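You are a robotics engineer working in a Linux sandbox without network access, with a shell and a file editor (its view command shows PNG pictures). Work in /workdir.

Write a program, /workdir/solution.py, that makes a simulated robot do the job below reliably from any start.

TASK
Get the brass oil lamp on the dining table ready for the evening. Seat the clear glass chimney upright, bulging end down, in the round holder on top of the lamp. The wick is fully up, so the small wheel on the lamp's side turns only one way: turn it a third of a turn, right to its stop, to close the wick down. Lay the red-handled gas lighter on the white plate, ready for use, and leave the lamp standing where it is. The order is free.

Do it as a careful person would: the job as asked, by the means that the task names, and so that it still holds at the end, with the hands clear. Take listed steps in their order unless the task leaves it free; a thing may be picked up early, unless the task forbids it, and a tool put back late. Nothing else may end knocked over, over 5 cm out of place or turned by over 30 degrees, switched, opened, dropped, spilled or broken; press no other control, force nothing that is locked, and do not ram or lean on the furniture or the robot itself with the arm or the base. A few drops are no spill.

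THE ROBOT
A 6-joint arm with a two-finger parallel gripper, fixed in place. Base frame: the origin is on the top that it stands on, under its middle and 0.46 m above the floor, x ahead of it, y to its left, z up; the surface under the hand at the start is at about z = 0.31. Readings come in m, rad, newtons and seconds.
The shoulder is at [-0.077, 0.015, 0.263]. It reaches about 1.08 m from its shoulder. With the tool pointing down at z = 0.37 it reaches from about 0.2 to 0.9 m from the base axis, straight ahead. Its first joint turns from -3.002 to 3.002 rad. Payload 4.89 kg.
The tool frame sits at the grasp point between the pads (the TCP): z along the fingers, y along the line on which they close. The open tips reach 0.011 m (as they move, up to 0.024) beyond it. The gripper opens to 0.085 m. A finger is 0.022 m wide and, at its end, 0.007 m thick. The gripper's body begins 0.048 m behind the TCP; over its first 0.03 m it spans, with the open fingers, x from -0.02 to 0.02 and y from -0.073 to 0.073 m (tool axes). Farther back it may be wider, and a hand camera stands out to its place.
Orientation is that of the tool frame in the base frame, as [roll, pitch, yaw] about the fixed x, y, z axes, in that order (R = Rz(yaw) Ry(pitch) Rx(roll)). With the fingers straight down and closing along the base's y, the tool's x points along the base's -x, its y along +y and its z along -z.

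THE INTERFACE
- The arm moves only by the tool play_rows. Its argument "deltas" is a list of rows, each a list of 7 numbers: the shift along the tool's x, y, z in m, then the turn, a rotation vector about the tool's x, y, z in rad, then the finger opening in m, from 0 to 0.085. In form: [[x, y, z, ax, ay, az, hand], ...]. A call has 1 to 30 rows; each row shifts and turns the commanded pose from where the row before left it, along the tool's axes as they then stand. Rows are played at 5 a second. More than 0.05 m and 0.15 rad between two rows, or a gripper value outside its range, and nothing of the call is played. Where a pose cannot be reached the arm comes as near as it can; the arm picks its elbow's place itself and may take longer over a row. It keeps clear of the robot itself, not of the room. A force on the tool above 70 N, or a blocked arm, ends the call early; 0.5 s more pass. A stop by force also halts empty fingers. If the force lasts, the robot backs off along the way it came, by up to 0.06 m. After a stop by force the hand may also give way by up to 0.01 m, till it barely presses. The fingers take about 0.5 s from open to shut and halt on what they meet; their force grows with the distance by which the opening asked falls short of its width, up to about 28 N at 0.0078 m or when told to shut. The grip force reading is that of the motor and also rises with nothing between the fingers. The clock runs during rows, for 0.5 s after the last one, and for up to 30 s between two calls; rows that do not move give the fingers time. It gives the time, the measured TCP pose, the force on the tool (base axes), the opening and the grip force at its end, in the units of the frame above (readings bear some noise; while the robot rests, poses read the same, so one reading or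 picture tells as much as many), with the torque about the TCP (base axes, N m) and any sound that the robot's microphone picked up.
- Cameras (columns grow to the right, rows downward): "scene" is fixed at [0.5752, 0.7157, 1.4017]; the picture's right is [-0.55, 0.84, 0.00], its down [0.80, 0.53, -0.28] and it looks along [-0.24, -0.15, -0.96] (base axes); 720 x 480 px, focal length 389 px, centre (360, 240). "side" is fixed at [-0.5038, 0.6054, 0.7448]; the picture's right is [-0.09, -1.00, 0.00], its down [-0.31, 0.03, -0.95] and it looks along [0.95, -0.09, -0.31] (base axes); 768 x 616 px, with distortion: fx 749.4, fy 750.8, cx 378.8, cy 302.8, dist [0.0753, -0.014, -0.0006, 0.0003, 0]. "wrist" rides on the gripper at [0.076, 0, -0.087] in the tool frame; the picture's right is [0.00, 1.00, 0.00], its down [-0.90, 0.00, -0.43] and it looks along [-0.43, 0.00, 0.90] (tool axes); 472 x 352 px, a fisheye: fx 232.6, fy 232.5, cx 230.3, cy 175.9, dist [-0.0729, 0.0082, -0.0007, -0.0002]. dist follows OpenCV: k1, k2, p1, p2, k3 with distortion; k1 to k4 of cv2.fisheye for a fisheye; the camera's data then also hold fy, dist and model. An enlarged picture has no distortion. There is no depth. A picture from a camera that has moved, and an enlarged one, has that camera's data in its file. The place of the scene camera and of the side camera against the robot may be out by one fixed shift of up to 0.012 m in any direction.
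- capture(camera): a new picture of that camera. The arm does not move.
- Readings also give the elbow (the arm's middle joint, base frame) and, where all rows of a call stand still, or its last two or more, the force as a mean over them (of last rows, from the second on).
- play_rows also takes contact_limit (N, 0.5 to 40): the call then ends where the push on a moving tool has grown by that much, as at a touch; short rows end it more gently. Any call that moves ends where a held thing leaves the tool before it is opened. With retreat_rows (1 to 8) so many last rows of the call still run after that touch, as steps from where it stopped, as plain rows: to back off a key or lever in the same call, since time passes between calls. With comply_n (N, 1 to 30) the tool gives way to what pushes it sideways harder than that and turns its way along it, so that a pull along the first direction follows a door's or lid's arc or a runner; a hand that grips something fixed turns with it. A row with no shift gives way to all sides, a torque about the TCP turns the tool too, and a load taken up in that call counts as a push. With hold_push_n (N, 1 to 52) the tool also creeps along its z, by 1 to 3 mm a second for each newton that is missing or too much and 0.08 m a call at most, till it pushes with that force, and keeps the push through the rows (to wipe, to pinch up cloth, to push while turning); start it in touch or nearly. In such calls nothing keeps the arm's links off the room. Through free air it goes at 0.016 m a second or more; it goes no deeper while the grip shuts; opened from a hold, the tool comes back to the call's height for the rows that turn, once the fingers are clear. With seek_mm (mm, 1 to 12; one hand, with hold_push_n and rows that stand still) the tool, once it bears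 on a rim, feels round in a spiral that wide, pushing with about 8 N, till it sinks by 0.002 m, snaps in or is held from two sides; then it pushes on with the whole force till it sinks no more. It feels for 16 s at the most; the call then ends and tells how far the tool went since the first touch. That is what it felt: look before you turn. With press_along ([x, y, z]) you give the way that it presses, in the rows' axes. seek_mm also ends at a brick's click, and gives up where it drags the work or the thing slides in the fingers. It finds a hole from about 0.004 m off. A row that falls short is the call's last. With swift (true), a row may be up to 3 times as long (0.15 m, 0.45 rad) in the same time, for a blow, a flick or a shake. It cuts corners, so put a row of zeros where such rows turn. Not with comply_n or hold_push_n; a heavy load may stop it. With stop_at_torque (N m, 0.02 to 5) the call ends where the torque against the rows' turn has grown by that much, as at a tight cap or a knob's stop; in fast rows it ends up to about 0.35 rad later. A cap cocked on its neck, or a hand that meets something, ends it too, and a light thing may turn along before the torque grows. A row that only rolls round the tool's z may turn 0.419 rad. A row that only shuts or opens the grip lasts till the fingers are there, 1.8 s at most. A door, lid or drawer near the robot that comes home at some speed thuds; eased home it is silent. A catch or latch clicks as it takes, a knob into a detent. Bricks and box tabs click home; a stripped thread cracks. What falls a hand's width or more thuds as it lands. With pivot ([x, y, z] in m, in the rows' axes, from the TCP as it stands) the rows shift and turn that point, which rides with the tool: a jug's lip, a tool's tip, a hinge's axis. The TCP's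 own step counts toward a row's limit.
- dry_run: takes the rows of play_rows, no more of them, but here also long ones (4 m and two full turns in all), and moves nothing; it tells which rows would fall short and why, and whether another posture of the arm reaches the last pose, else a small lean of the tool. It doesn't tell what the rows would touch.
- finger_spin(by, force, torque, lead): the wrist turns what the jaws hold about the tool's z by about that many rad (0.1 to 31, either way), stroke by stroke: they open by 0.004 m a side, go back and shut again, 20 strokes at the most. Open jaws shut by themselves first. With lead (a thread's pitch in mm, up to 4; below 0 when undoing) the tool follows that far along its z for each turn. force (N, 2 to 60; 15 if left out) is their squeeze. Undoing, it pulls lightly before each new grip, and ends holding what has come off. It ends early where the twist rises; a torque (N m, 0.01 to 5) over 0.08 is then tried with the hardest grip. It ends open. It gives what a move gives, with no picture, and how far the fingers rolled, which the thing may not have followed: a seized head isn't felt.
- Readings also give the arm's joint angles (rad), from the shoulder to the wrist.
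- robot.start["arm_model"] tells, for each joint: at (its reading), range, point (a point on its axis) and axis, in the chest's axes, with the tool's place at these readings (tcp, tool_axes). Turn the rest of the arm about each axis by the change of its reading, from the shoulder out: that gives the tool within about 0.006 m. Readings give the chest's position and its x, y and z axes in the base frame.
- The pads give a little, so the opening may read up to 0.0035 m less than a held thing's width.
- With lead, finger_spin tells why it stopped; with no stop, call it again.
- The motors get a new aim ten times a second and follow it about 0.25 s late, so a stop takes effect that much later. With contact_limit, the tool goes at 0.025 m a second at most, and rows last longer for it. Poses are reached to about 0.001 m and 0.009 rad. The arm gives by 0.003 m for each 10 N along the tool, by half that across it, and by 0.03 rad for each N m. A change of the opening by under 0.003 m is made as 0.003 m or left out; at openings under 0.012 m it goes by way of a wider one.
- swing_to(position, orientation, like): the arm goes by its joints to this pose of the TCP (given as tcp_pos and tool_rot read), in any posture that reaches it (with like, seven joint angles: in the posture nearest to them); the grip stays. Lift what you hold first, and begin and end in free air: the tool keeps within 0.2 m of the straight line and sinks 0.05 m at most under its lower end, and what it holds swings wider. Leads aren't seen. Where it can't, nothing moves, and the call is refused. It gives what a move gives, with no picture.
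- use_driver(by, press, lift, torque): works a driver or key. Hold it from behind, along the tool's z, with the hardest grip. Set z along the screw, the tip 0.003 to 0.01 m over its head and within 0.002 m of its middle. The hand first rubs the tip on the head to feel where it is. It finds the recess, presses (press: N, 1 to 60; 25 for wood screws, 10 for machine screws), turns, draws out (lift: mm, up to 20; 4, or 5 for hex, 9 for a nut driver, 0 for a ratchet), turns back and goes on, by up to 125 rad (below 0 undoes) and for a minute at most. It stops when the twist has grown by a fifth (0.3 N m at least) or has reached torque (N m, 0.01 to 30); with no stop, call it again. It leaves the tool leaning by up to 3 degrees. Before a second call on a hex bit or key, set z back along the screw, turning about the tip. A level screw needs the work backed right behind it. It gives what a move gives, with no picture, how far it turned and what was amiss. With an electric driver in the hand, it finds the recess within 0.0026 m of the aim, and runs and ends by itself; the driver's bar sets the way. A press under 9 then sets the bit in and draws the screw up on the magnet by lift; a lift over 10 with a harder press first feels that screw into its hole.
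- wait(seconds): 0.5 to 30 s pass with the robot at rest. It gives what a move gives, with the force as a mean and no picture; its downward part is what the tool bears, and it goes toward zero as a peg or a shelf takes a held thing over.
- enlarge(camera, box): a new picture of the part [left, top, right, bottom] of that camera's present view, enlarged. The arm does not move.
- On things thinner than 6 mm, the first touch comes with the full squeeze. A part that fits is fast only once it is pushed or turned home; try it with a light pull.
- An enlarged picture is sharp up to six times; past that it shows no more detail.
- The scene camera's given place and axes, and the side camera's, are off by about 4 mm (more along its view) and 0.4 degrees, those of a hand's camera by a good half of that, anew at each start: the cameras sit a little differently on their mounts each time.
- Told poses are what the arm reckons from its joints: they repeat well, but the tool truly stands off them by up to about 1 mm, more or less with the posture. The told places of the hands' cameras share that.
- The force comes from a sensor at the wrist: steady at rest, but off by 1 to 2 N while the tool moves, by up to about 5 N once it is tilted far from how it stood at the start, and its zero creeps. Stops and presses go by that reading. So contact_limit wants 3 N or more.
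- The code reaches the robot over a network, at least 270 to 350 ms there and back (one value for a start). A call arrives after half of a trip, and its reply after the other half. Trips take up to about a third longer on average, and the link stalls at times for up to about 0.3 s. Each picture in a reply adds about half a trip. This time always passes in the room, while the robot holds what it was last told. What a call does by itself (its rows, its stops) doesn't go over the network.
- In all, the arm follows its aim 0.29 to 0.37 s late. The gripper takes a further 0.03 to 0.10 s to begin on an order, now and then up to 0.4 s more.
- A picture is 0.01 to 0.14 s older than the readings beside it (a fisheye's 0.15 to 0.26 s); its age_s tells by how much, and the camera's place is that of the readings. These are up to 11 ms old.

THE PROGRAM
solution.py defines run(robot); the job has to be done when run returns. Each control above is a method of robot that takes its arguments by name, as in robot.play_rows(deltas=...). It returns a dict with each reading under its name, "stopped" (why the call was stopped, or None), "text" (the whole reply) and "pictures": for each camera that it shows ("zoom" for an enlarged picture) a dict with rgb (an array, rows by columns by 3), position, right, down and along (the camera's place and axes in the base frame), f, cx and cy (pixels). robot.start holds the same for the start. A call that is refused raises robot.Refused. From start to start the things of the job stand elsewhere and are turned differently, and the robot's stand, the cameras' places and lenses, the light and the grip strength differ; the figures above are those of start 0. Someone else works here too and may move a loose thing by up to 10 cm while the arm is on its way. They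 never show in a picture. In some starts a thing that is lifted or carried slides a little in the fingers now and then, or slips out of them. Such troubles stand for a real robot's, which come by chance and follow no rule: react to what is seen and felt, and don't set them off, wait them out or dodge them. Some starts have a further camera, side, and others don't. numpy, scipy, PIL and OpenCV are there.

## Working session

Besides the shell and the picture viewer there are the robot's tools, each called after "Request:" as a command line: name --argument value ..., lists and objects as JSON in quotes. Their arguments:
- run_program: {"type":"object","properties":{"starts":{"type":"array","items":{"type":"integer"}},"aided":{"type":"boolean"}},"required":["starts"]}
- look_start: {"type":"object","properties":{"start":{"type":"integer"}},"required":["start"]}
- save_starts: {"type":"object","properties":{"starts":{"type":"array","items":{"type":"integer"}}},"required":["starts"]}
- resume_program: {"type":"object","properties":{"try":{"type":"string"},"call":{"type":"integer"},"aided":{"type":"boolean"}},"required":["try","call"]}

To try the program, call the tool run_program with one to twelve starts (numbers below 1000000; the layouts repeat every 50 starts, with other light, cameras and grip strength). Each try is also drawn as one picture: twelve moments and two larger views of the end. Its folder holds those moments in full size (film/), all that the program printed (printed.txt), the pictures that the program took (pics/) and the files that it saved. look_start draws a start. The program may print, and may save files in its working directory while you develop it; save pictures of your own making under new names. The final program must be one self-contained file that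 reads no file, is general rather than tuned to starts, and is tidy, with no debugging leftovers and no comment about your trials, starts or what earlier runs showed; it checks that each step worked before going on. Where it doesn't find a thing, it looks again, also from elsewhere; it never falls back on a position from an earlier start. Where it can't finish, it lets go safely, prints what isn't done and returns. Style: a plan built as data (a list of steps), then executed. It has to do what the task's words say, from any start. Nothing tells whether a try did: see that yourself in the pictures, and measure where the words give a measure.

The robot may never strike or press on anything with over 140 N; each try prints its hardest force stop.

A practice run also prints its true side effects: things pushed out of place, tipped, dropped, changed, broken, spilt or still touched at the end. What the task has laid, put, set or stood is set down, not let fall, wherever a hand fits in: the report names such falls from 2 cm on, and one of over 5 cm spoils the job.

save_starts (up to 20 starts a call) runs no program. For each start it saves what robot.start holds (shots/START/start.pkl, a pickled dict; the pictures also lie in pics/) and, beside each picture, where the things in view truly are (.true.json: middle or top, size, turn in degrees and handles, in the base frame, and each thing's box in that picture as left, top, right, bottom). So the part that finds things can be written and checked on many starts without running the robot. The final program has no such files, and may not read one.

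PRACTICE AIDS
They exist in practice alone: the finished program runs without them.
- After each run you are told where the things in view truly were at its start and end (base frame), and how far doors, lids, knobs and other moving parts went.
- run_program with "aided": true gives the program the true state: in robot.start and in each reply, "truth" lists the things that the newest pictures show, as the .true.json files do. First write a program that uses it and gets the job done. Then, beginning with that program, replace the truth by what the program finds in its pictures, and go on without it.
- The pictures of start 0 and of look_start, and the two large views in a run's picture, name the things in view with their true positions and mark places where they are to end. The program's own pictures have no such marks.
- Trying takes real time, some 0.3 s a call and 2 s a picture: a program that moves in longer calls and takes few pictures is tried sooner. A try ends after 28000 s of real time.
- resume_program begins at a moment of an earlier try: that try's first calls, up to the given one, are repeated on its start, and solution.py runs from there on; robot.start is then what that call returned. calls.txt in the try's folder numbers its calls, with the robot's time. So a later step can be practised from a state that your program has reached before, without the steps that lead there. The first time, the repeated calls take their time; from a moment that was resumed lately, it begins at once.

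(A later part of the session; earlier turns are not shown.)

```bash
cd /workdir && wc -l src/*.py && cat src/g_job.py
```

```text
   90 src/a_head.py
  108 src/b_arm.py
  107 src/c_things.py
  295 src/d_plan.py
  128 src/e_robot.py
  354 src/f_see.py
  501 src/g_job.py
 1583 total
# ---------------------------------------------------------------- keeping track of the things

@dataclass(frozen=True)
class Kind:
    """How a thing is looked for."""
    middle: float           # height of its middle
    away: float             # distance of a look from above
    step: float             # spacing of the places that are tried
    sure: float             # least score of a sighting
    closer: object = None   # finder for an enlarged picture


KINDS = {
    "lamp": Kind(0.1, 0.21, 0.006, 0.3, find_lamp),
    "plate": Kind(0.02, 0.31, 0.008, 0.27),
    "lighter": Kind(0.011, 0.31, 0.008, 0.27),
    "chimney": Kind(0.1, 0.28, 0.0035, 0.37, find_chimney),
}
NEARBY = 0.13


def rough_sightings(camera, view, name, places):
    step = KINDS[name].step
    if name == "lighter":
        return [find_lighter(view, places, step)]
    chimney = chimney_from_above if camera == "scene" else chimney_outline
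    return find_round(view, {"lamp": lamp_round, "plate": plate_outline, "chimney": chimney}[name], places, step, 4)


@dataclass
class Load:
    """A thing in the hand."""
    name: str
    hold: np.ndarray    # its frame in the tool frame

    def balls(self):
        return carried_balls(self.hold, chimney_balls() if self.name == "chimney" else lighter_balls())


class Worker:
    """The arm with what it knows of the table: it looks, moves, takes and lets go."""

    def __init__(self, robot):
        self.arm = Arm(robot)
        self.layout = Layout()
        self.load = None
        self.doubted = {}

    def go(self, goal, without=()):
        """Moves to a tool pose along a clear way."""
        how = dict(without=without)
        if self.load:
            stays_upright = all(is_upright(tool @ self.load.hold) for tool in (self.arm.tool, goal))
            how.update(held=self.load.balls(), level=self.load.name == "chimney" and stays_upright)
        opening = max(self.arm.opening, self.arm.width)
        self.arm.follow(plan_way(self.layout, self.arm.tool, goal, opening, **how))

    def go_look(self, target, away, **how):
        """Points the hand camera at a target, with the fingers out of its way."""
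        self.go(view_pose(self.layout, target, away, self.arm.joints, **how))
        self.arm.fingers(OPEN)

    def spot(self, camera, view, name, patches):
        """A sure sighting of a thing among the patches of places, or None."""
        kind, layout = KINDS[name], self.layout
        found = [s for places in patches for s in rough_sightings(camera, view, name, layout.grounded(name, places))]
        for sighting in ranked(found)[:3]:
            if kind.closer and sighting.score > 0.18:
                close = self.arm.enlarge(camera, ball_points(sighting.place + kind.middle * UP, 0.09))
                sighting = kind.closer(close, layout.grounded(name, grid(sighting.place, 0.018, 0.002)), 0.002)
            if sighting.score >= kind.sure:
                return sighting
        return None

    def look(self, name, camera="wrist", around=None):
        """Looks for a thing at and near the place where it was, or near the given one."""
        places = grid(self.layout.place(name) if around is None else around, NEARBY, KINDS[name].step)
        return self.spot(camera, self.arm.capture(camera), name, [places])

    def look_all_over(self, name, view):
        return self.spot("scene", view, name, [table_places(self.layout.edge, KINDS[name].step)])

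    def look_down(self, name, place, unlike=()):
        """Looks for a thing from above a place, and notes where it is if it shows."""
        self.go_look(place + KINDS[name].middle * UP, KINDS[name].away, unlike=unlike)
        sighting = self.look(name, around=place)
        if sighting:
            self.layout.put(name, sighting.frame)
        return sighting

    def far_looks(self, name):
        """What the cameras show of a thing all over the table, with the arm at one lookout after another."""
        normal = self.layout.edge[0]
        lookouts = on_table(SHOULDER) + 0.78 * heading(np.arctan2(normal[1], normal[0]) + [-0.85, -0.3, 0.3, 0.85])
        yield self.look_all_over(name, self.arm.capture("scene"))
        for below in lookouts[np.argsort(self.layout.room(lookouts))]:
            self.go_look(below, 0.42)
            patches = [grid(centre, 0.11, KINDS[name].step) for centre in grid(below, 0.35, 0.15)]
            yield from (self.look_all_over(name, self.arm.capture("scene")),
                        self.spot("wrist", self.arm.capture("wrist"), name, patches))

    def search(self, name):
        """Looks for a thing all over the table till a look from above bears a sighting out."""
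        for guess in filter(None, self.far_looks(name)):
            with suppress(Trouble):
                sighting = self.look_down(name, self.layout.grounded(name, guess.place))
                if sighting:
                    return sighting
        raise Trouble(f"the {name} is nowhere to be seen")

    def locate(self, name, unlike=()):
        """Measures with the hand camera, from straight above, where a thing is now."""
        for _ in range(3):
            expected = self.layout.place(name)
            sighting = self.look_down(name, expected, unlike)
            if not sighting:
                unlike = [*unlike, self.arm.tool]
                self.search(name)
            elif distance(sighting.place, expected) < 0.04:
                return sighting
        raise Trouble(f"the {name} can't be made out from above")

    def confirm(self, name, seen_there):
        """Gives up the attempt if a thing isn't seen at its place, unless a look from above cleared that doubt."""
        place, doubted = self.layout.place(name), self.doubted.get(name)
        if not seen_there and (doubted is None or distance(doubted, place) > 0.005):
            self.doubted[name] = place
            raise Trouble(f"the {name} isn't seen where it was")

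    def reach(self, poses, what, short=0.0):
        """Brings the open fingers round a thing, stopping at a touch; they may stop `short` of the last pose."""
        arm = self.arm
        if arm.feel(poses, step=0.005, contact_limit=5):
            if distance(arm.tool[:3, 3], poses[-1][:3, 3]) > short:
                raise Trouble(f"the fingers met something on the way to the {what}")
            arm.follow([backed_off(arm.tool, 0.002)])
        else:
            arm.follow(poses[-1:])

    def grip(self, width, what):
        self.arm.fingers(0.0)
        if abs(self.arm.width - width) > 0.006:
            raise Trouble(f"the fingers did not close on the {what}")

    def take(self, name, frame, width):
        """Shuts the fingers on the thing at this frame."""
        self.grip(width, name)
        self.load = Load(name, np.linalg.inv(self.arm.tool) @ frame)
        setattr(self.layout, name, None)

    def lower(self, down, above, beyond):
        """Lowers what is held, feeling from `above` over the pose `down` on; gives the height of the touch over it."""
        arm = self.arm
        arm.follow([shifted(down, above * UP)], step=0.012)
        touched = arm.feel([shifted(down, -beyond * UP)], step=0.002, contact_limit=3.5)
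        if arm.width < 0.01:
            raise Trouble(f"the {self.load.name} slipped out of the fingers")
        return arm.tool[2, 3] - down[2, 3] if touched else None

    def release(self):
        """Opens the fingers as wide as they were and draws them back."""
        arm = self.arm
        if self.load:
            self.layout.put(self.load.name, arm.tool @ self.load.hold)
            self.load = None
        arm.fingers(arm.last_open)
        outs = np.array([backed_off(arm.tool, 0.06), backed_off(arm.tool, 0.04), shifted(arm.tool, 0.05 * UP)])
        for out in outs[ease(outs, self.layout, arm.opening, tips=False) > 0][:1]:
            arm.feel([out], step=0.015)

    def let_go(self):
        """After a trouble: sets what is still held down on the bare table, and frees the hand."""
        arm = self.arm
        arm.rest(1.0)
        if self.load and arm.width > 0.01:
            with suppress(Trouble):
                self.go(plan_set_down(self.layout, arm.tool, self.load.balls(), arm.joints))
            fall = height_over_table(carried_balls(arm.tool, self.load.balls())) + 0.03
            arm.feel([shifted(arm.tool, -fall * UP)], contact_limit=3.5)
        if self.layout.edge is not None:
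            self.release()


# ---------------------------------------------------------------- the job's actions and checks

PROBE = 0.2
PAST_STOP = 0.22
STOP_TORQUE = 0.09


class Job(Worker):

    def __init__(self, robot):
        super().__init__(robot)
        self.lamp_in_scene = None
        self.closing = 1
        self.wound = 0.0

    def survey(self):
        """Finds the table's edge and the things in the scene picture, and searches for those it doesn't show."""
        view = self.arm.capture("scene")
        self.layout.edge = find_table_edge(view)
        sightings = {name: self.look_all_over(name, view) for name in KINDS}
        for name, sighting in sightings.items():
            if sighting:
                self.layout.put(name, sighting.frame)
        self.lamp_in_scene = sightings["lamp"] and sightings["lamp"].place
        for name, sighting in sightings.items():
            if not sighting:
                self.search(name)

    def calibrate(self):
        """Learns how the cameras sit from two looks at the lamp, with the hand turned differently."""
        arm, layout = self.arm, self.layout
        tools, rows, values = [], [0.1 * np.eye(5)[2:]], [np.zeros(3)]
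        for _ in range(2):
            values.append(self.locate("lamp", unlike=tools).place - TABLE_Z * UP)
            rows.append(np.hstack([np.eye(3)[:, :2], -arm.tool[:3, :3]]))
            tools.append(arm.tool)
        solved, residual = np.linalg.lstsq(np.vstack(rows), np.concatenate(values), rcond=None)[:2]
        if np.sqrt(residual.sum()) > 0.004:
            raise Trouble("two looks at the lamp disagree")
        arm.wrist_error = arm.wrist_error + solved[2:]
        layout.lamp = on_table(solved[:2])
        if self.lamp_in_scene is not None and distance(layout.lamp[:2], self.lamp_in_scene[:2]) < 0.03:
            arm.scene_error = layout.lamp - self.lamp_in_scene
            for name in ("plate", "lighter", "chimney"):
                setattr(layout, name, layout.grounded(name, layout.place(name) + arm.scene_error))

    def see_chimney_stand(self):
        """Notes where the chimney, the tallest thing in the arm's way, stands now, if a camera shows it clearly."""
        for camera in ("scene", "wrist"):
            sighting = self.look("chimney", camera)
            if sighting and sighting.score > 0.45:
                self.layout.put("chimney", sighting.frame)
                return True
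        return False

    def wheel_torque(self):
        """The mean torque on the hand about the wheel's axis, in the closing sense."""
        arm, readings = self.arm, []
        for _ in range(4):
            arm.rest(0.5)
            readings.append(arm.torque + np.cross(arm.tool[:3, 3] - self.layout.wheel(), arm.force))
        return self.closing * np.mean(readings, 0) @ heading(self.layout.wheel_yaw)

    def wind_wheel(self):
        """Turns the wheel stroke by stroke, a little more than its travel, and feels that it is at its stop."""
        arm = self.arm
        slant, side, middle, longest = plan_wheel(self.layout, arm.joints)

        def arc(first, last):
            return [wheel_grip(self.layout, slant, side, middle + roll) for roll in np.linspace(first, last, 7)]

        def stroke(at, length, feel):
            """Turns the wheel by `length`; gives the hand's roll after it, and whether the wheel held back."""
            end = self.closing * length / 2
            arm.follow(arc(at, -end))
            self.grip(2 * WHEEL_RADIUS, "wheel")
            arm.follow(arc(-end, end), twist=0.06)
            gripped = feel and self.wheel_torque()
            arm.fingers(WHEEL_OPENING)
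            return end, feel and self.wheel_torque() - gripped > STOP_TORQUE

        arm.fingers(WHEEL_OPENING)
        self.go(backed_off(arc(0, 0)[0], 0.05), without=["wheel"])
        self.reach(arc(0, 0)[:1], "wheel")
        roll, held_back = 0.0, False
        if not self.wound:
            roll, held_back = stroke(roll, PROBE, True)
            if held_back:
                roll, held_back = stroke(roll, PROBE, True)
            if held_back:
                self.closing = -self.closing
                raise Trouble("the wheel doesn't turn this way")
            self.wound = PROBE
        while not held_back:
            left = max(WHEEL_TRAVEL + PAST_STOP - self.wound, PROBE)
            strokes = np.ceil(left / longest)
            roll, held_back = stroke(roll, left / strokes, strokes == 1)
            self.wound += left / strokes
            if not held_back and self.wound > 1.4 * WHEEL_TRAVEL:
                raise Trouble("the wheel's stop isn't felt")
        arm.follow(arc(roll, 0))
        self.release()

    def take_lighter(self):
        arm, layout = self.arm, self.layout
        pitch, side, roll = plan_lighter(layout, arm.joints)
        frame = lighter_frame(layout.lighter, layout.lighter_yaw)
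        grip = frame @ handle_grip(pitch, side, roll)
        arm.fingers(LIGHTER_OPENING)
        self.go(backed_off(grip, 0.07))
        sighting = self.look("lighter")
        off = sighting and np.linalg.inv(frame) @ sighting.frame
        self.confirm("lighter", sighting and abs(off[0, 3]) < 0.022 and abs(off[1, 3]) < 0.006 and off[0, 0] > 0.994)
        self.reach([grip], "lighter", short=0.012)
        self.take("lighter", frame, HANDLE_THICK)
        self.load.hold = np.linalg.inv(handle_grip(pitch, side))
        arm.follow([shifted(grip, 0.04 * UP)], step=0.015)

    def lay_lighter(self):
        arm, layout = self.arm, self.layout
        grip = np.linalg.inv(self.load.hold)
        for _ in range(3):
            runs = plate_runs(layout, grip, WAND_YAWS)
            over, down = runs[best_of(plate_ease(layout, grip, runs), 0.1 * effort(runs[:, 0], arm.joints), "the plate")]
            self.go(over)
            if still_at(arm.capture("wrist"), plate_outline, layout.plate, 0.09):
                break
            sighting = self.look("plate") or self.look("plate", "scene")
            self.confirm("plate", sighting)
            if not sighting or distance(sighting.place, layout.plate) < 0.01:
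                break
            layout.put("plate", sighting.frame)
        else:
            raise Trouble("the plate doesn't stay in its place")
        height = self.lower(down, 0.035, 0.02)
        if height is not None and height > 0.008:
            arm.feel([down], step=0.002, contact_limit=6)
        if height is None or arm.tool[2, 3] - down[2, 3] > 0.015:
            arm.follow([over])
            raise Trouble("the lighter doesn't come to rest on the plate")
        self.release()

    def check_lighter(self):
        self.locate("plate")
        sighting = self.look("lighter") or self.locate("lighter")
        self.layout.put("lighter", sighting.frame)
        if distance(carried(sighting.frame, [LIGHTER_MIDDLE, 0, 0])[:2], self.layout.plate[:2]) > 0.03:
            raise Trouble("the lighter doesn't lie in the middle of the plate")

    def see_chimney_lie(self):
        """Notes how the chimney lies, if it is seen fallen over and a look from close by bears that out."""
        def seen(camera, around, within):
            return find_lying_chimney(self.arm.capture(camera), grid(on_table(around), within, 0.005), 0.005)

        for camera, within in (("wrist", 0.17), ("scene", 0.35)):
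            sighting = seen(camera, self.layout.chimney, within)
            if sighting.score > 0.33:
                middle = carried(sighting.frame, CHIMNEY_TALL / 2 * UP)
                self.go_look(middle, 0.26)
                sighting = seen("wrist", middle, 0.09)
                if sighting.score > 0.4:
                    self.layout.put("chimney", sighting.frame)
                    return True
        return False

    def right_chimney(self):
        """Looks whether the chimney has fallen over and, if so, stands it up again."""
        arm, layout = self.arm, self.layout
        for _ in range(4):
            self.go_look(layout.chimney + 0.05 * UP, 0.35)
            if self.see_chimney_stand() or not self.see_chimney_lie():
                return
            (before, grip, lifted), width, down = plan_righting(layout, arm.joints)
            arm.fingers(width + FINGER_ROOM)
            self.go(before)
            self.reach([grip], "chimney", short=0.006)
            self.take("chimney", layout.fallen, width)
            arm.follow([lifted], step=0.015)
            self.go(shifted(down, OVER_SEAT * UP))
            if self.lower(down, OVER_SEAT, 0.015) is None:
                raise Trouble("the chimney doesn't come to rest on the table")
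            self.release()
        raise Trouble("the chimney can't be stood up")

    def take_chimney(self):
        arm, layout = self.arm, self.layout
        arm.fingers(OPEN)
        for _ in range(4):
            expected = layout.chimney
            lean, yaw = plan_chimney(layout)
            self.go(before_neck(neck_grip(expected, yaw, lean)))
            sighting = self.look("chimney")
            layout.put("chimney", (sighting or self.search("chimney")).frame)
            if sighting and distance(layout.chimney, expected) < 0.012:
                break
        else:
            raise Trouble("the chimney can't be made out from close by")
        foot = layout.chimney
        grip = neck_grip(foot, yaw, lean)
        self.reach([backed_off(grip, 0.045), grip], "chimney")
        self.take("chimney", upright(foot, yaw)[0], 2 * NECK_RADIUS)
        arm.follow(neck_lift(grip, foot), step=0.02)
        self.measure_hold()
        if np.linalg.inv(self.load.hold)[2, 3] > NECK_GRIP + 0.022:
            raise Trouble("the chimney has slid too far down in the fingers")

    def measure_hold(self):
        """Sees how the chimney sits in the fingers now."""
        frame = self.arm.tool @ self.load.hold
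        points = np.vstack([ball_points(CHIMNEY_TALL * UP, 0.027), ball_points(0.04 * UP, 0.055)])
        sighting = find_held_chimney(self.arm.enlarge("wrist", carried(frame, points)), frame)
        if sighting.score < 0.35:
            raise Trouble("the chimney can't be made out in the hand")
        self.load.hold = np.linalg.inv(self.arm.tool) @ sighting.frame

    def seat_chimney(self):
        arm, layout = self.arm, self.layout
        for _ in range(6):
            self.go(shifted(plan_seat(layout, self.load.hold, arm.joints), OVER_SEAT * UP))
            self.measure_hold()
            down = plan_seat(layout, self.load.hold, arm.joints)
            over = shifted(down, OVER_SEAT * UP)
            if distance(arm.tool[:3, 3], over[:3, 3]) > 0.005:
                continue
            through_glass = arm.enlarge("wrist", ball_points(layout.seat(), 0.06))
            self.confirm("lamp", still_at(through_glass, lamp_round, layout.lamp, 0.15))
            arm.follow([over])
            height = self.lower(down, 0.035, 0.007)
            if height is not None and height < 0.005:
                self.release()
                return
            arm.follow([shifted(arm.tool, (over[2, 3] - arm.tool[2, 3]) * UP)], step=0.012)
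        raise Trouble("the chimney doesn't go down into the holder")

    def check_chimney(self):
        seat = self.layout.seat()
        self.go_look(seat + 0.09 * UP, 0.27, wanted=unit(0.55 * heading(bearing(seat)) - UP))
        view = self.arm.enlarge("wrist", ball_points(seat + 0.095 * UP, 0.1))
        frame = facing(view, seat)[0]
        sighting = settle(view, chimney_outline, frame, [SHIFT_X, SHIFT_Y, SHIFT_Z, TIP_X, TIP_Y], 0.003)
        if sighting.score < 0.3 or distance(sighting.place, seat) > 0.007 or sighting.frame[2, 2] < np.cos(0.07):
            raise Trouble("the chimney doesn't stand upright in the holder")

    def park(self):
        self.go(resting_pose(self.arm.joints))


# ---------------------------------------------------------------- the plan

@dataclass(frozen=True)
class Step:
    aim: str
    actions: list           # (method of Job, its arguments ...), in order; each checks its own work
    check: object = None    # method of Job that looks at the result, after the step and again at the end
    remedy: object = None   # method of Job that goes first in every attempt after the first
    basic: bool = False     # no later step can do without it

    def attempt_actions(self, again):
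        first = [(self.remedy,)] if again and self.remedy else []
        return [*first, *self.actions, *([(self.check,)] if self.check else [])]


PLAN = [
    Step("find the things on the table", [(Job.survey,)], basic=True),
    Step("measure the lamp and the cameras", [(Job.calibrate,)], basic=True),
    Step("turn the wick wheel to its stop",
         [(Job.locate, "lamp"), (Job.see_chimney_stand,), (Job.wind_wheel,)]),
    Step("lay the lighter on the plate",
         [(Job.locate, "plate"), (Job.locate, "lighter"), (Job.see_chimney_stand,),
          (Job.take_lighter,), (Job.lay_lighter,)],
         check=Job.check_lighter),
    Step("seat the chimney in the holder",
         [(Job.locate, "lamp"), (Job.take_chimney,), (Job.seat_chimney,)],
         check=Job.check_chimney, remedy=Job.right_chimney),
]
ATTEMPTS, ROUNDS = 4, 2


def attempt(job, aim, actions):
    """Runs the actions and tells whether they worked; after a trouble the hand is left empty and free."""
    troubles = (Trouble, job.arm.robot.Refused)
    try:
        for action, *arguments in actions:
            action(job, *arguments)
        return True
    except troubles as trouble:
        print(f"Trouble in '{aim}': {trouble}")
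    with suppress(*troubles):
        job.let_go()
    return False


def execute(job, plan):
    """Works through the plan, then once more through what failed or no longer holds; gives the steps not done."""
    done = []
    for later in range(ROUNDS):
        for step in plan:
            if step in done:
                continue
            if any(attempt(job, step.aim, step.attempt_actions(later or again)) for again in range(ATTEMPTS)):
                done.append(step)
            elif step.basic:
                return [step for step in plan if step not in done]
        done = [step for step in reversed(done) if not step.check or attempt(job, step.aim, [(step.check,)])]
        if len(done) == len(plan):
            break
    return [step for step in plan if step not in done]


def run(robot):
    job = Job(robot)
    undone = execute(job, PLAN)
    if job.layout.edge is not None:
        attempt(job, "take the hand clear", [(Job.park,)])
    for step in undone:
        print(f"Not done: {step.aim}")
    if not undone:
        print("The lamp is ready.")
```

```bash
cd /workdir && cat src/a_head.py src/b_arm.py src/c_things.py
```

```text
"""Gets the oil lamp ready: wick wheel to its stop, lighter on the plate, chimney in the holder."""
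import itertools
from contextlib import suppress
from dataclasses import dataclass, field

import cv2
import numpy as np
from scipy.spatial.transform import Rotation

UP = np.array([0.0, 0.0, 1.0])
TABLE_Z = 0.31


class Trouble(Exception):
    """A step did not work out."""


def unit(v):
    v = np.asarray(v, float)
    return v / np.linalg.norm(v, axis=-1, keepdims=True)


def distance(a, b):
    return np.linalg.norm(np.subtract(a, b), axis=-1)


def heading(angle):
    """The level unit vector at this angle from the base's x."""
    angle = np.asarray(angle, float)
    return np.stack([np.cos(angle), np.sin(angle), np.zeros_like(angle)], -1)


def wrap(angle):
    return (angle + np.pi) % (2 * np.pi) - np.pi


def turn(rotvec):
    return Rotation.from_rotvec(rotvec).as_matrix()


def on_table(xy, height=0.0):
    return np.array([xy[0], xy[1], TABLE_Z + height])


def pose(position, axes):
    """A 4x4 pose from a position and a rotation matrix."""
    matrix = np.eye(4)
    matrix[:3, :3], matrix[:3, 3] = axes, position
    return matrix


def shifted(matrix, by):
    return pose(matrix[:3, 3] + by, matrix[:3, :3])


def backed_off(tool, by):
    return shifted(tool, -by * tool[:3, 2])


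def upright(places, yaws):
    """Upright frames (n, 4, 4) at the places, turned by the yaws."""
    places, yaws = np.broadcast_arrays(places, np.asarray(yaws, float)[..., None])
    frames = np.tile(np.eye(4), (places.size // 3, 1, 1))
    frames[:, :3, :3], frames[:, :3, 3] = turn(yaws.reshape(-1, 3) * UP), places.reshape(-1, 3)
    return frames


def is_upright(frame):
    return frame[2, 2] > 0.8


def carried(matrix, points):
    """Points given in a pose's own frame, in the frame around it."""
    return np.asarray(points) @ matrix[:3, :3].T + matrix[:3, 3]


def turned_about(matrix, point, rotvec):
    rotation = turn(rotvec)
    return pose(point + rotation @ (matrix[:3, 3] - point), rotation @ matrix[:3, :3])


def hand_axes(yaw, lean, camera_side=1):
    """Tool axes with the fingers leaning from straight down toward `yaw` and closing level.

    The hand camera is on top for camera_side 1 and underneath for -1."""
    z = np.sin(lean) * heading(yaw) - np.cos(lean) * UP
    x = camera_side * (np.cos(lean) * heading(yaw) + np.sin(lean) * UP)
    return np.column_stack([x, np.cross(z, x), z])


# ---------------------------------------------------------------- the arm's geometry

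SHOULDER = np.array([0.06, 0.0, 0.263])
UPPER_ARM, FOREARM, WRIST_LINK, HAND_LENGTH = 0.425, 0.392, 0.1, 0.2421
UPPER_ARM_ASIDE, FOREARM_ASIDE, WRIST_ASIDE = 0.138, 0.007, 0.134
JOINT_LOW = np.array([-1.75, -0.45, 0.2, -1.1, 0.3, -3.02])
JOINT_HIGH = np.array([2.1, 1.5, 2.5, 4.7, 2.85, 3.02])
# The robot's own post stands behind the upper arm: (first joint, least second joint).
POST_LIMIT = np.array([(0.45, -0.45), (0.7, -0.31), (0.87, -0.28), (1.22, -0.27), (1.57, -0.165), (2.1, 0.045)])
CAMERA_AT = np.array([0.076, 0.0, -0.087])
CAMERA_LOOKS = np.array([-0.43, 0.0, 0.903])


def arm_frames(joints):
    """Points and directions along the arm for joint angles of shape (n, 6)."""
    q1, q2, q3, q4, q5, q6 = (np.atleast_2d(joints)[:, [i]] for i in range(6))
    out, aside = heading(q1[:, 0]), heading(q1[:, 0] + np.pi / 2)
    upper = np.sin(q2) * out + np.cos(q2) * UP
    fore = np.sin(q2 + q3) * out + np.cos(q2 + q3) * UP
    pitch = q2 + q3 - q4
    link = np.cos(pitch) * out - np.sin(pitch) * UP
    z = aside * np.cos(q5) - (np.cos(pitch) * UP + np.sin(pitch) * out) * np.sin(q5)
    x = -link * np.cos(q6) - np.cross(z, link) * np.sin(q6)
    elbow = SHOULDER + UPPER_ARM * upper
    wrist = elbow + FOREARM * fore
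    hub = wrist + WRIST_ASIDE * aside + WRIST_LINK * link
    tool = np.tile(np.eye(4), (len(hub), 1, 1))
    tool[:, :3, :] = np.stack([x, np.cross(z, x), z, hub + HAND_LENGTH * z], -1)
    return dict(aside=aside, elbow=elbow, wrist=wrist, hub=hub, link=link, tool=tool)


def joints_for(poses):
    """Joint angles (n, 6) for tool poses (n, 4, 4), elbow up; NaN where out of reach."""
    poses = np.asarray(poses).reshape(-1, 4, 4)
    x, z = poses[:, :3, 0], poses[:, :3, 2]
    hub = poses[:, :3, 3] - HAND_LENGTH * z - SHOULDER
    with np.errstate(invalid="ignore"):
        q1 = np.arctan2(hub[:, 1], hub[:, 0]) - np.arcsin(WRIST_ASIDE / np.hypot(hub[:, 0], hub[:, 1]))
        out, aside = heading(q1), heading(q1 + np.pi / 2)
        q5 = np.arccos((z * aside).sum(1))
        pitch = np.arctan2(-(z * out).sum(1), -z[:, 2])
        link = np.cos(pitch)[:, None] * out - np.sin(pitch)[:, None] * UP
        wrist = hub - WRIST_LINK * link
        ahead, high = (wrist * out).sum(1), wrist[:, 2]
        q3 = np.arccos((ahead**2 + high**2 - UPPER_ARM**2 - FOREARM**2) / (2 * UPPER_ARM * FOREARM))
        q2 = np.arctan2(ahead, high) - np.arctan2(FOREARM * np.sin(q3), UPPER_ARM + FOREARM * np.cos(q3))
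    q6 = np.arctan2(-(x * np.cross(z, link)).sum(1), -(x * link).sum(1))
    return np.stack([wrap(q1), q2, q3, q2 + q3 - pitch, q5, q6], 1)


def joint_room(joints):
    """How far (rad) each posture is from the nearest joint limit; negative when beyond it."""
    room = np.minimum(joints - JOINT_LOW, JOINT_HIGH - joints).min(1)
    room = np.minimum(room, joints[:, 1] - np.interp(joints[:, 0], *POST_LIMIT.T))
    return np.where(np.isnan(room), -1.0, room)


def hand_balls(opening):
    """Balls (x, y, z, radius) in the tool frame that cover the hand, without the finger tips."""
    balls = [(0, 0, z, 0.044) for z in (-0.17, -0.145, -0.12, -0.097)]
    balls += [(0.05, 0, -0.125, 0.03), (0.078, 0, -0.108, 0.034)]
    for side in (-1, 1):
        spread = opening / 2
        balls += [(0, side * 0.04, -0.085, 0.026), (0, side * (0.036 + 0.42 * spread), -0.062, 0.022),
                  (0, side * (0.026 + 0.65 * spread), -0.04, 0.019), (0, side * (0.014 + spread), -0.02, 0.016)]
    return np.array(balls)


def tip_balls(opening):
    """Balls that cover the two finger tips."""
    ahead = 0.024 - 0.013 * (opening / 0.085) ** 2
    return np.array([(x, side * (opening / 2 + 0.0035), z, 0.005)
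                     for x in (-0.007, 0.007) for side in (-1, 1) for z in (ahead - 0.004, ahead - 0.018)])


def arm_balls(frames):
    """Centres (n, m, 3) and radii (m) of balls that cover the arm's links."""
    aside, elbow, wrist, hub, link = (frames[k] for k in ("aside", "elbow", "wrist", "hub", "link"))
    z = frames["tool"][:, :3, 2]
    links = [(SHOULDER + UPPER_ARM_ASIDE * aside, elbow + UPPER_ARM_ASIDE * aside, 0.052, 18),
             (elbow + 0.02 * aside, elbow + 0.15 * aside, 0.06, 3),
             (elbow + FOREARM_ASIDE * aside, wrist + FOREARM_ASIDE * aside, 0.042, 13),
             (wrist - 0.015 * aside, wrist + WRIST_ASIDE * aside, 0.043, 6),
             (hub - 0.113 * link, hub + 0.012 * link, 0.043, 5),
             (hub - 0.02 * z, hub + 0.06 * z, 0.043, 4)]
    centres = [a[:, None] + np.linspace(0, 1, n)[:, None] * (b - a)[:, None] for a, b, _, n in links]
    return np.concatenate(centres, 1), np.concatenate([[r] * n for _, _, r, n in links])


def gap_to(centres, radii, posts, table_edge):
    """The least gap (n) between balls and the table, or upright posts (x, y, radius, top)."""
    normal, offset = table_edge
    before = offset - centres[..., :2] @ normal
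    gaps = [corner_distance(before, centres[..., 2] - TABLE_Z)]
    for x, y, radius, top in posts:
        gaps.append(corner_distance(np.hypot(centres[..., 0] - x, centres[..., 1] - y) - radius,
                                    centres[..., 2] - top))
    return (np.min(gaps, 0) - radii).min(1)


def corner_distance(a, b):
    return np.hypot(np.maximum(a, 0), np.maximum(b, 0)) + np.minimum(np.maximum(a, b), 0)


def placed_balls(tools, balls):
    return np.einsum("nij,mj->nmi", tools[:, :3, :3], balls[:, :3]) + tools[:, None, :3, 3], balls[:, 3]


# ---------------------------------------------------------------- the things (m, heights over the table)

LAMP_BODY = [(0.044, 0.049), (0.0498, 0.061), (0.0498, 0.072), (0.045, 0.081), (0.03, 0.091)]
HOLDER_FLOOR, HOLDER_FLOOR_RADIUS = 0.094, 0.0267
HOLDER_RIM, HOLDER_MOUTH_RADIUS = 0.107, 0.0305
WICK_TOP = 0.122
WHEEL_HEIGHT, WHEEL_OUT, WHEEL_RADIUS, WHEEL_THICK = 0.098, 0.064, 0.011, 0.008
WHEEL_TRAVEL = 2 * np.pi / 3
CHIMNEY = [(0.0356, 0.04), (0.0335, 0.062), (0.0205, 0.102), (0.0198, 0.18)]
CHIMNEY_FOOT = [(0.0245, 0.0), (0.0255, 0.014)]
CHIMNEY_TALL, NECK_RADIUS, BULGE_RADIUS, GLASS_THICK = 0.18, 0.0198, 0.035, 0.0018
# The frame of a chimney that lies on its bulge and its rim, over the place under its bulge, top toward x.
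LYING = pose([-0.05, 0, 0.038], turn([0, np.radians(96.3), 0]))
HANDLE_LONG, HANDLE_THICK, WAND_END, WAND_RADIUS = 0.11, 0.022, 0.195, 0.0045
PLATE_RADIUS, PLATE_RIM, PLATE_FLOOR = 0.1, 0.025, 0.012


@dataclass
class Layout:
    """What is known of the table. A place is the point on which a thing stands."""
    edge: tuple = None
    lamp: np.ndarray = None
    wheel_yaw: float = None
    chimney: np.ndarray = None
    fallen: np.ndarray = None       # the chimney's frame while it lies on its side
    lighter: np.ndarray = None
    lighter_yaw: float = None
    plate: np.ndarray = None
    known: list = field(default_factory=list)       # all places at which things have stood

    def place(self, name):
        return getattr(self, name)

    def put(self, name, frame):
        """Notes that a thing stands at, or below, this frame."""
        setattr(self, name, self.grounded(name, frame[:3, 3]))
        self.known.append(self.place(name))
        yaw = np.arctan2(frame[1, 0], frame[0, 0])
        if name == "lamp":
            self.wheel_yaw = yaw
        elif name == "lighter":
            self.lighter_yaw = yaw
        elif name == "chimney":
            self.fallen = None if is_upright(frame) else frame

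    def grounded(self, name, places):
        """The places at the height of what would bear the thing there: table, plate or holder."""
        places = np.array(places, float)
        places[..., 2] = TABLE_Z
        if name == "lighter" and self.plate is not None:
            places[..., 2] += PLATE_FLOOR * (distance(places, self.plate) < PLATE_RADIUS)
        if name == "chimney" and self.lamp is not None:
            places[..., 2] += HOLDER_FLOOR * (distance(places, self.lamp) < HOLDER_MOUTH_RADIUS)
        return places

    def wheel(self):
        return self.lamp + WHEEL_OUT * heading(self.wheel_yaw) + WHEEL_HEIGHT * UP

    def seat(self):
        return self.lamp + HOLDER_FLOOR * UP

    def posts(self, without=()):
        """The things as upright cylinders (x, y, radius, top)."""
        parts = []
        if self.lamp is not None:
            parts += [("lamp", self.lamp, r, h) for r, h in
                      ((0.051, 0.075), (0.045, 0.084), (0.033, HOLDER_RIM), (0.012, WICK_TOP))]
            parts += [("wheel", self.wheel(), 0.012, WHEEL_RADIUS)]
        if self.chimney is not None and self.fallen is None:
            parts += [("chimney", self.chimney, 0.036, 0.085), ("chimney", self.chimney, 0.022, CHIMNEY_TALL)]
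        elif self.chimney is not None:
            parts += [("chimney", at, r, r) for *at, r in carried_balls(self.fallen, chimney_balls())]
        if self.lighter is not None:
            parts += [("lighter", self.lighter + s * heading(self.lighter_yaw), 0.016, 0.03)
                      for s in np.arange(-0.045, WAND_END, 0.03)]
        if self.plate is not None:
            parts += [("plate", self.plate, PLATE_RADIUS, PLATE_RIM)]
        return [(at[0], at[1], r, at[2] + h) for name, at, r, h in parts if name not in without]

    def room(self, points, without=()):
        """How far each point is from the nearest thing, seen from above."""
        posts = np.reshape(self.posts(without), (-1, 4))
        return (distance(points[:, None, :2], posts[:, :2]) - posts[:, 2]).min(1, initial=1.0)


def lighter_frame(place, yaw):
    """The frame under the handle's middle, x toward the wand's tip."""
    return pose(place, turn(yaw * UP))


def lighter_balls():
    return np.array([(s, 0, 0.011, 0.013 if s < 0.06 else 0.007) for s in np.arange(-0.045, WAND_END + 0.01, 0.02)])


def chimney_balls():
    return np.array([(0, 0, height, radius) for height, radius in
                     ((0.02, 0.03), (0.048, 0.037), (0.085, 0.028), (0.12, 0.022), (0.16, 0.022))])


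def carried_balls(frame, balls):
    return np.column_stack([carried(frame, balls[:, :3]), balls[:, 3]])


def height_over_table(balls):
    return (balls[:, 2] - balls[:, 3]).min() - TABLE_Z
```

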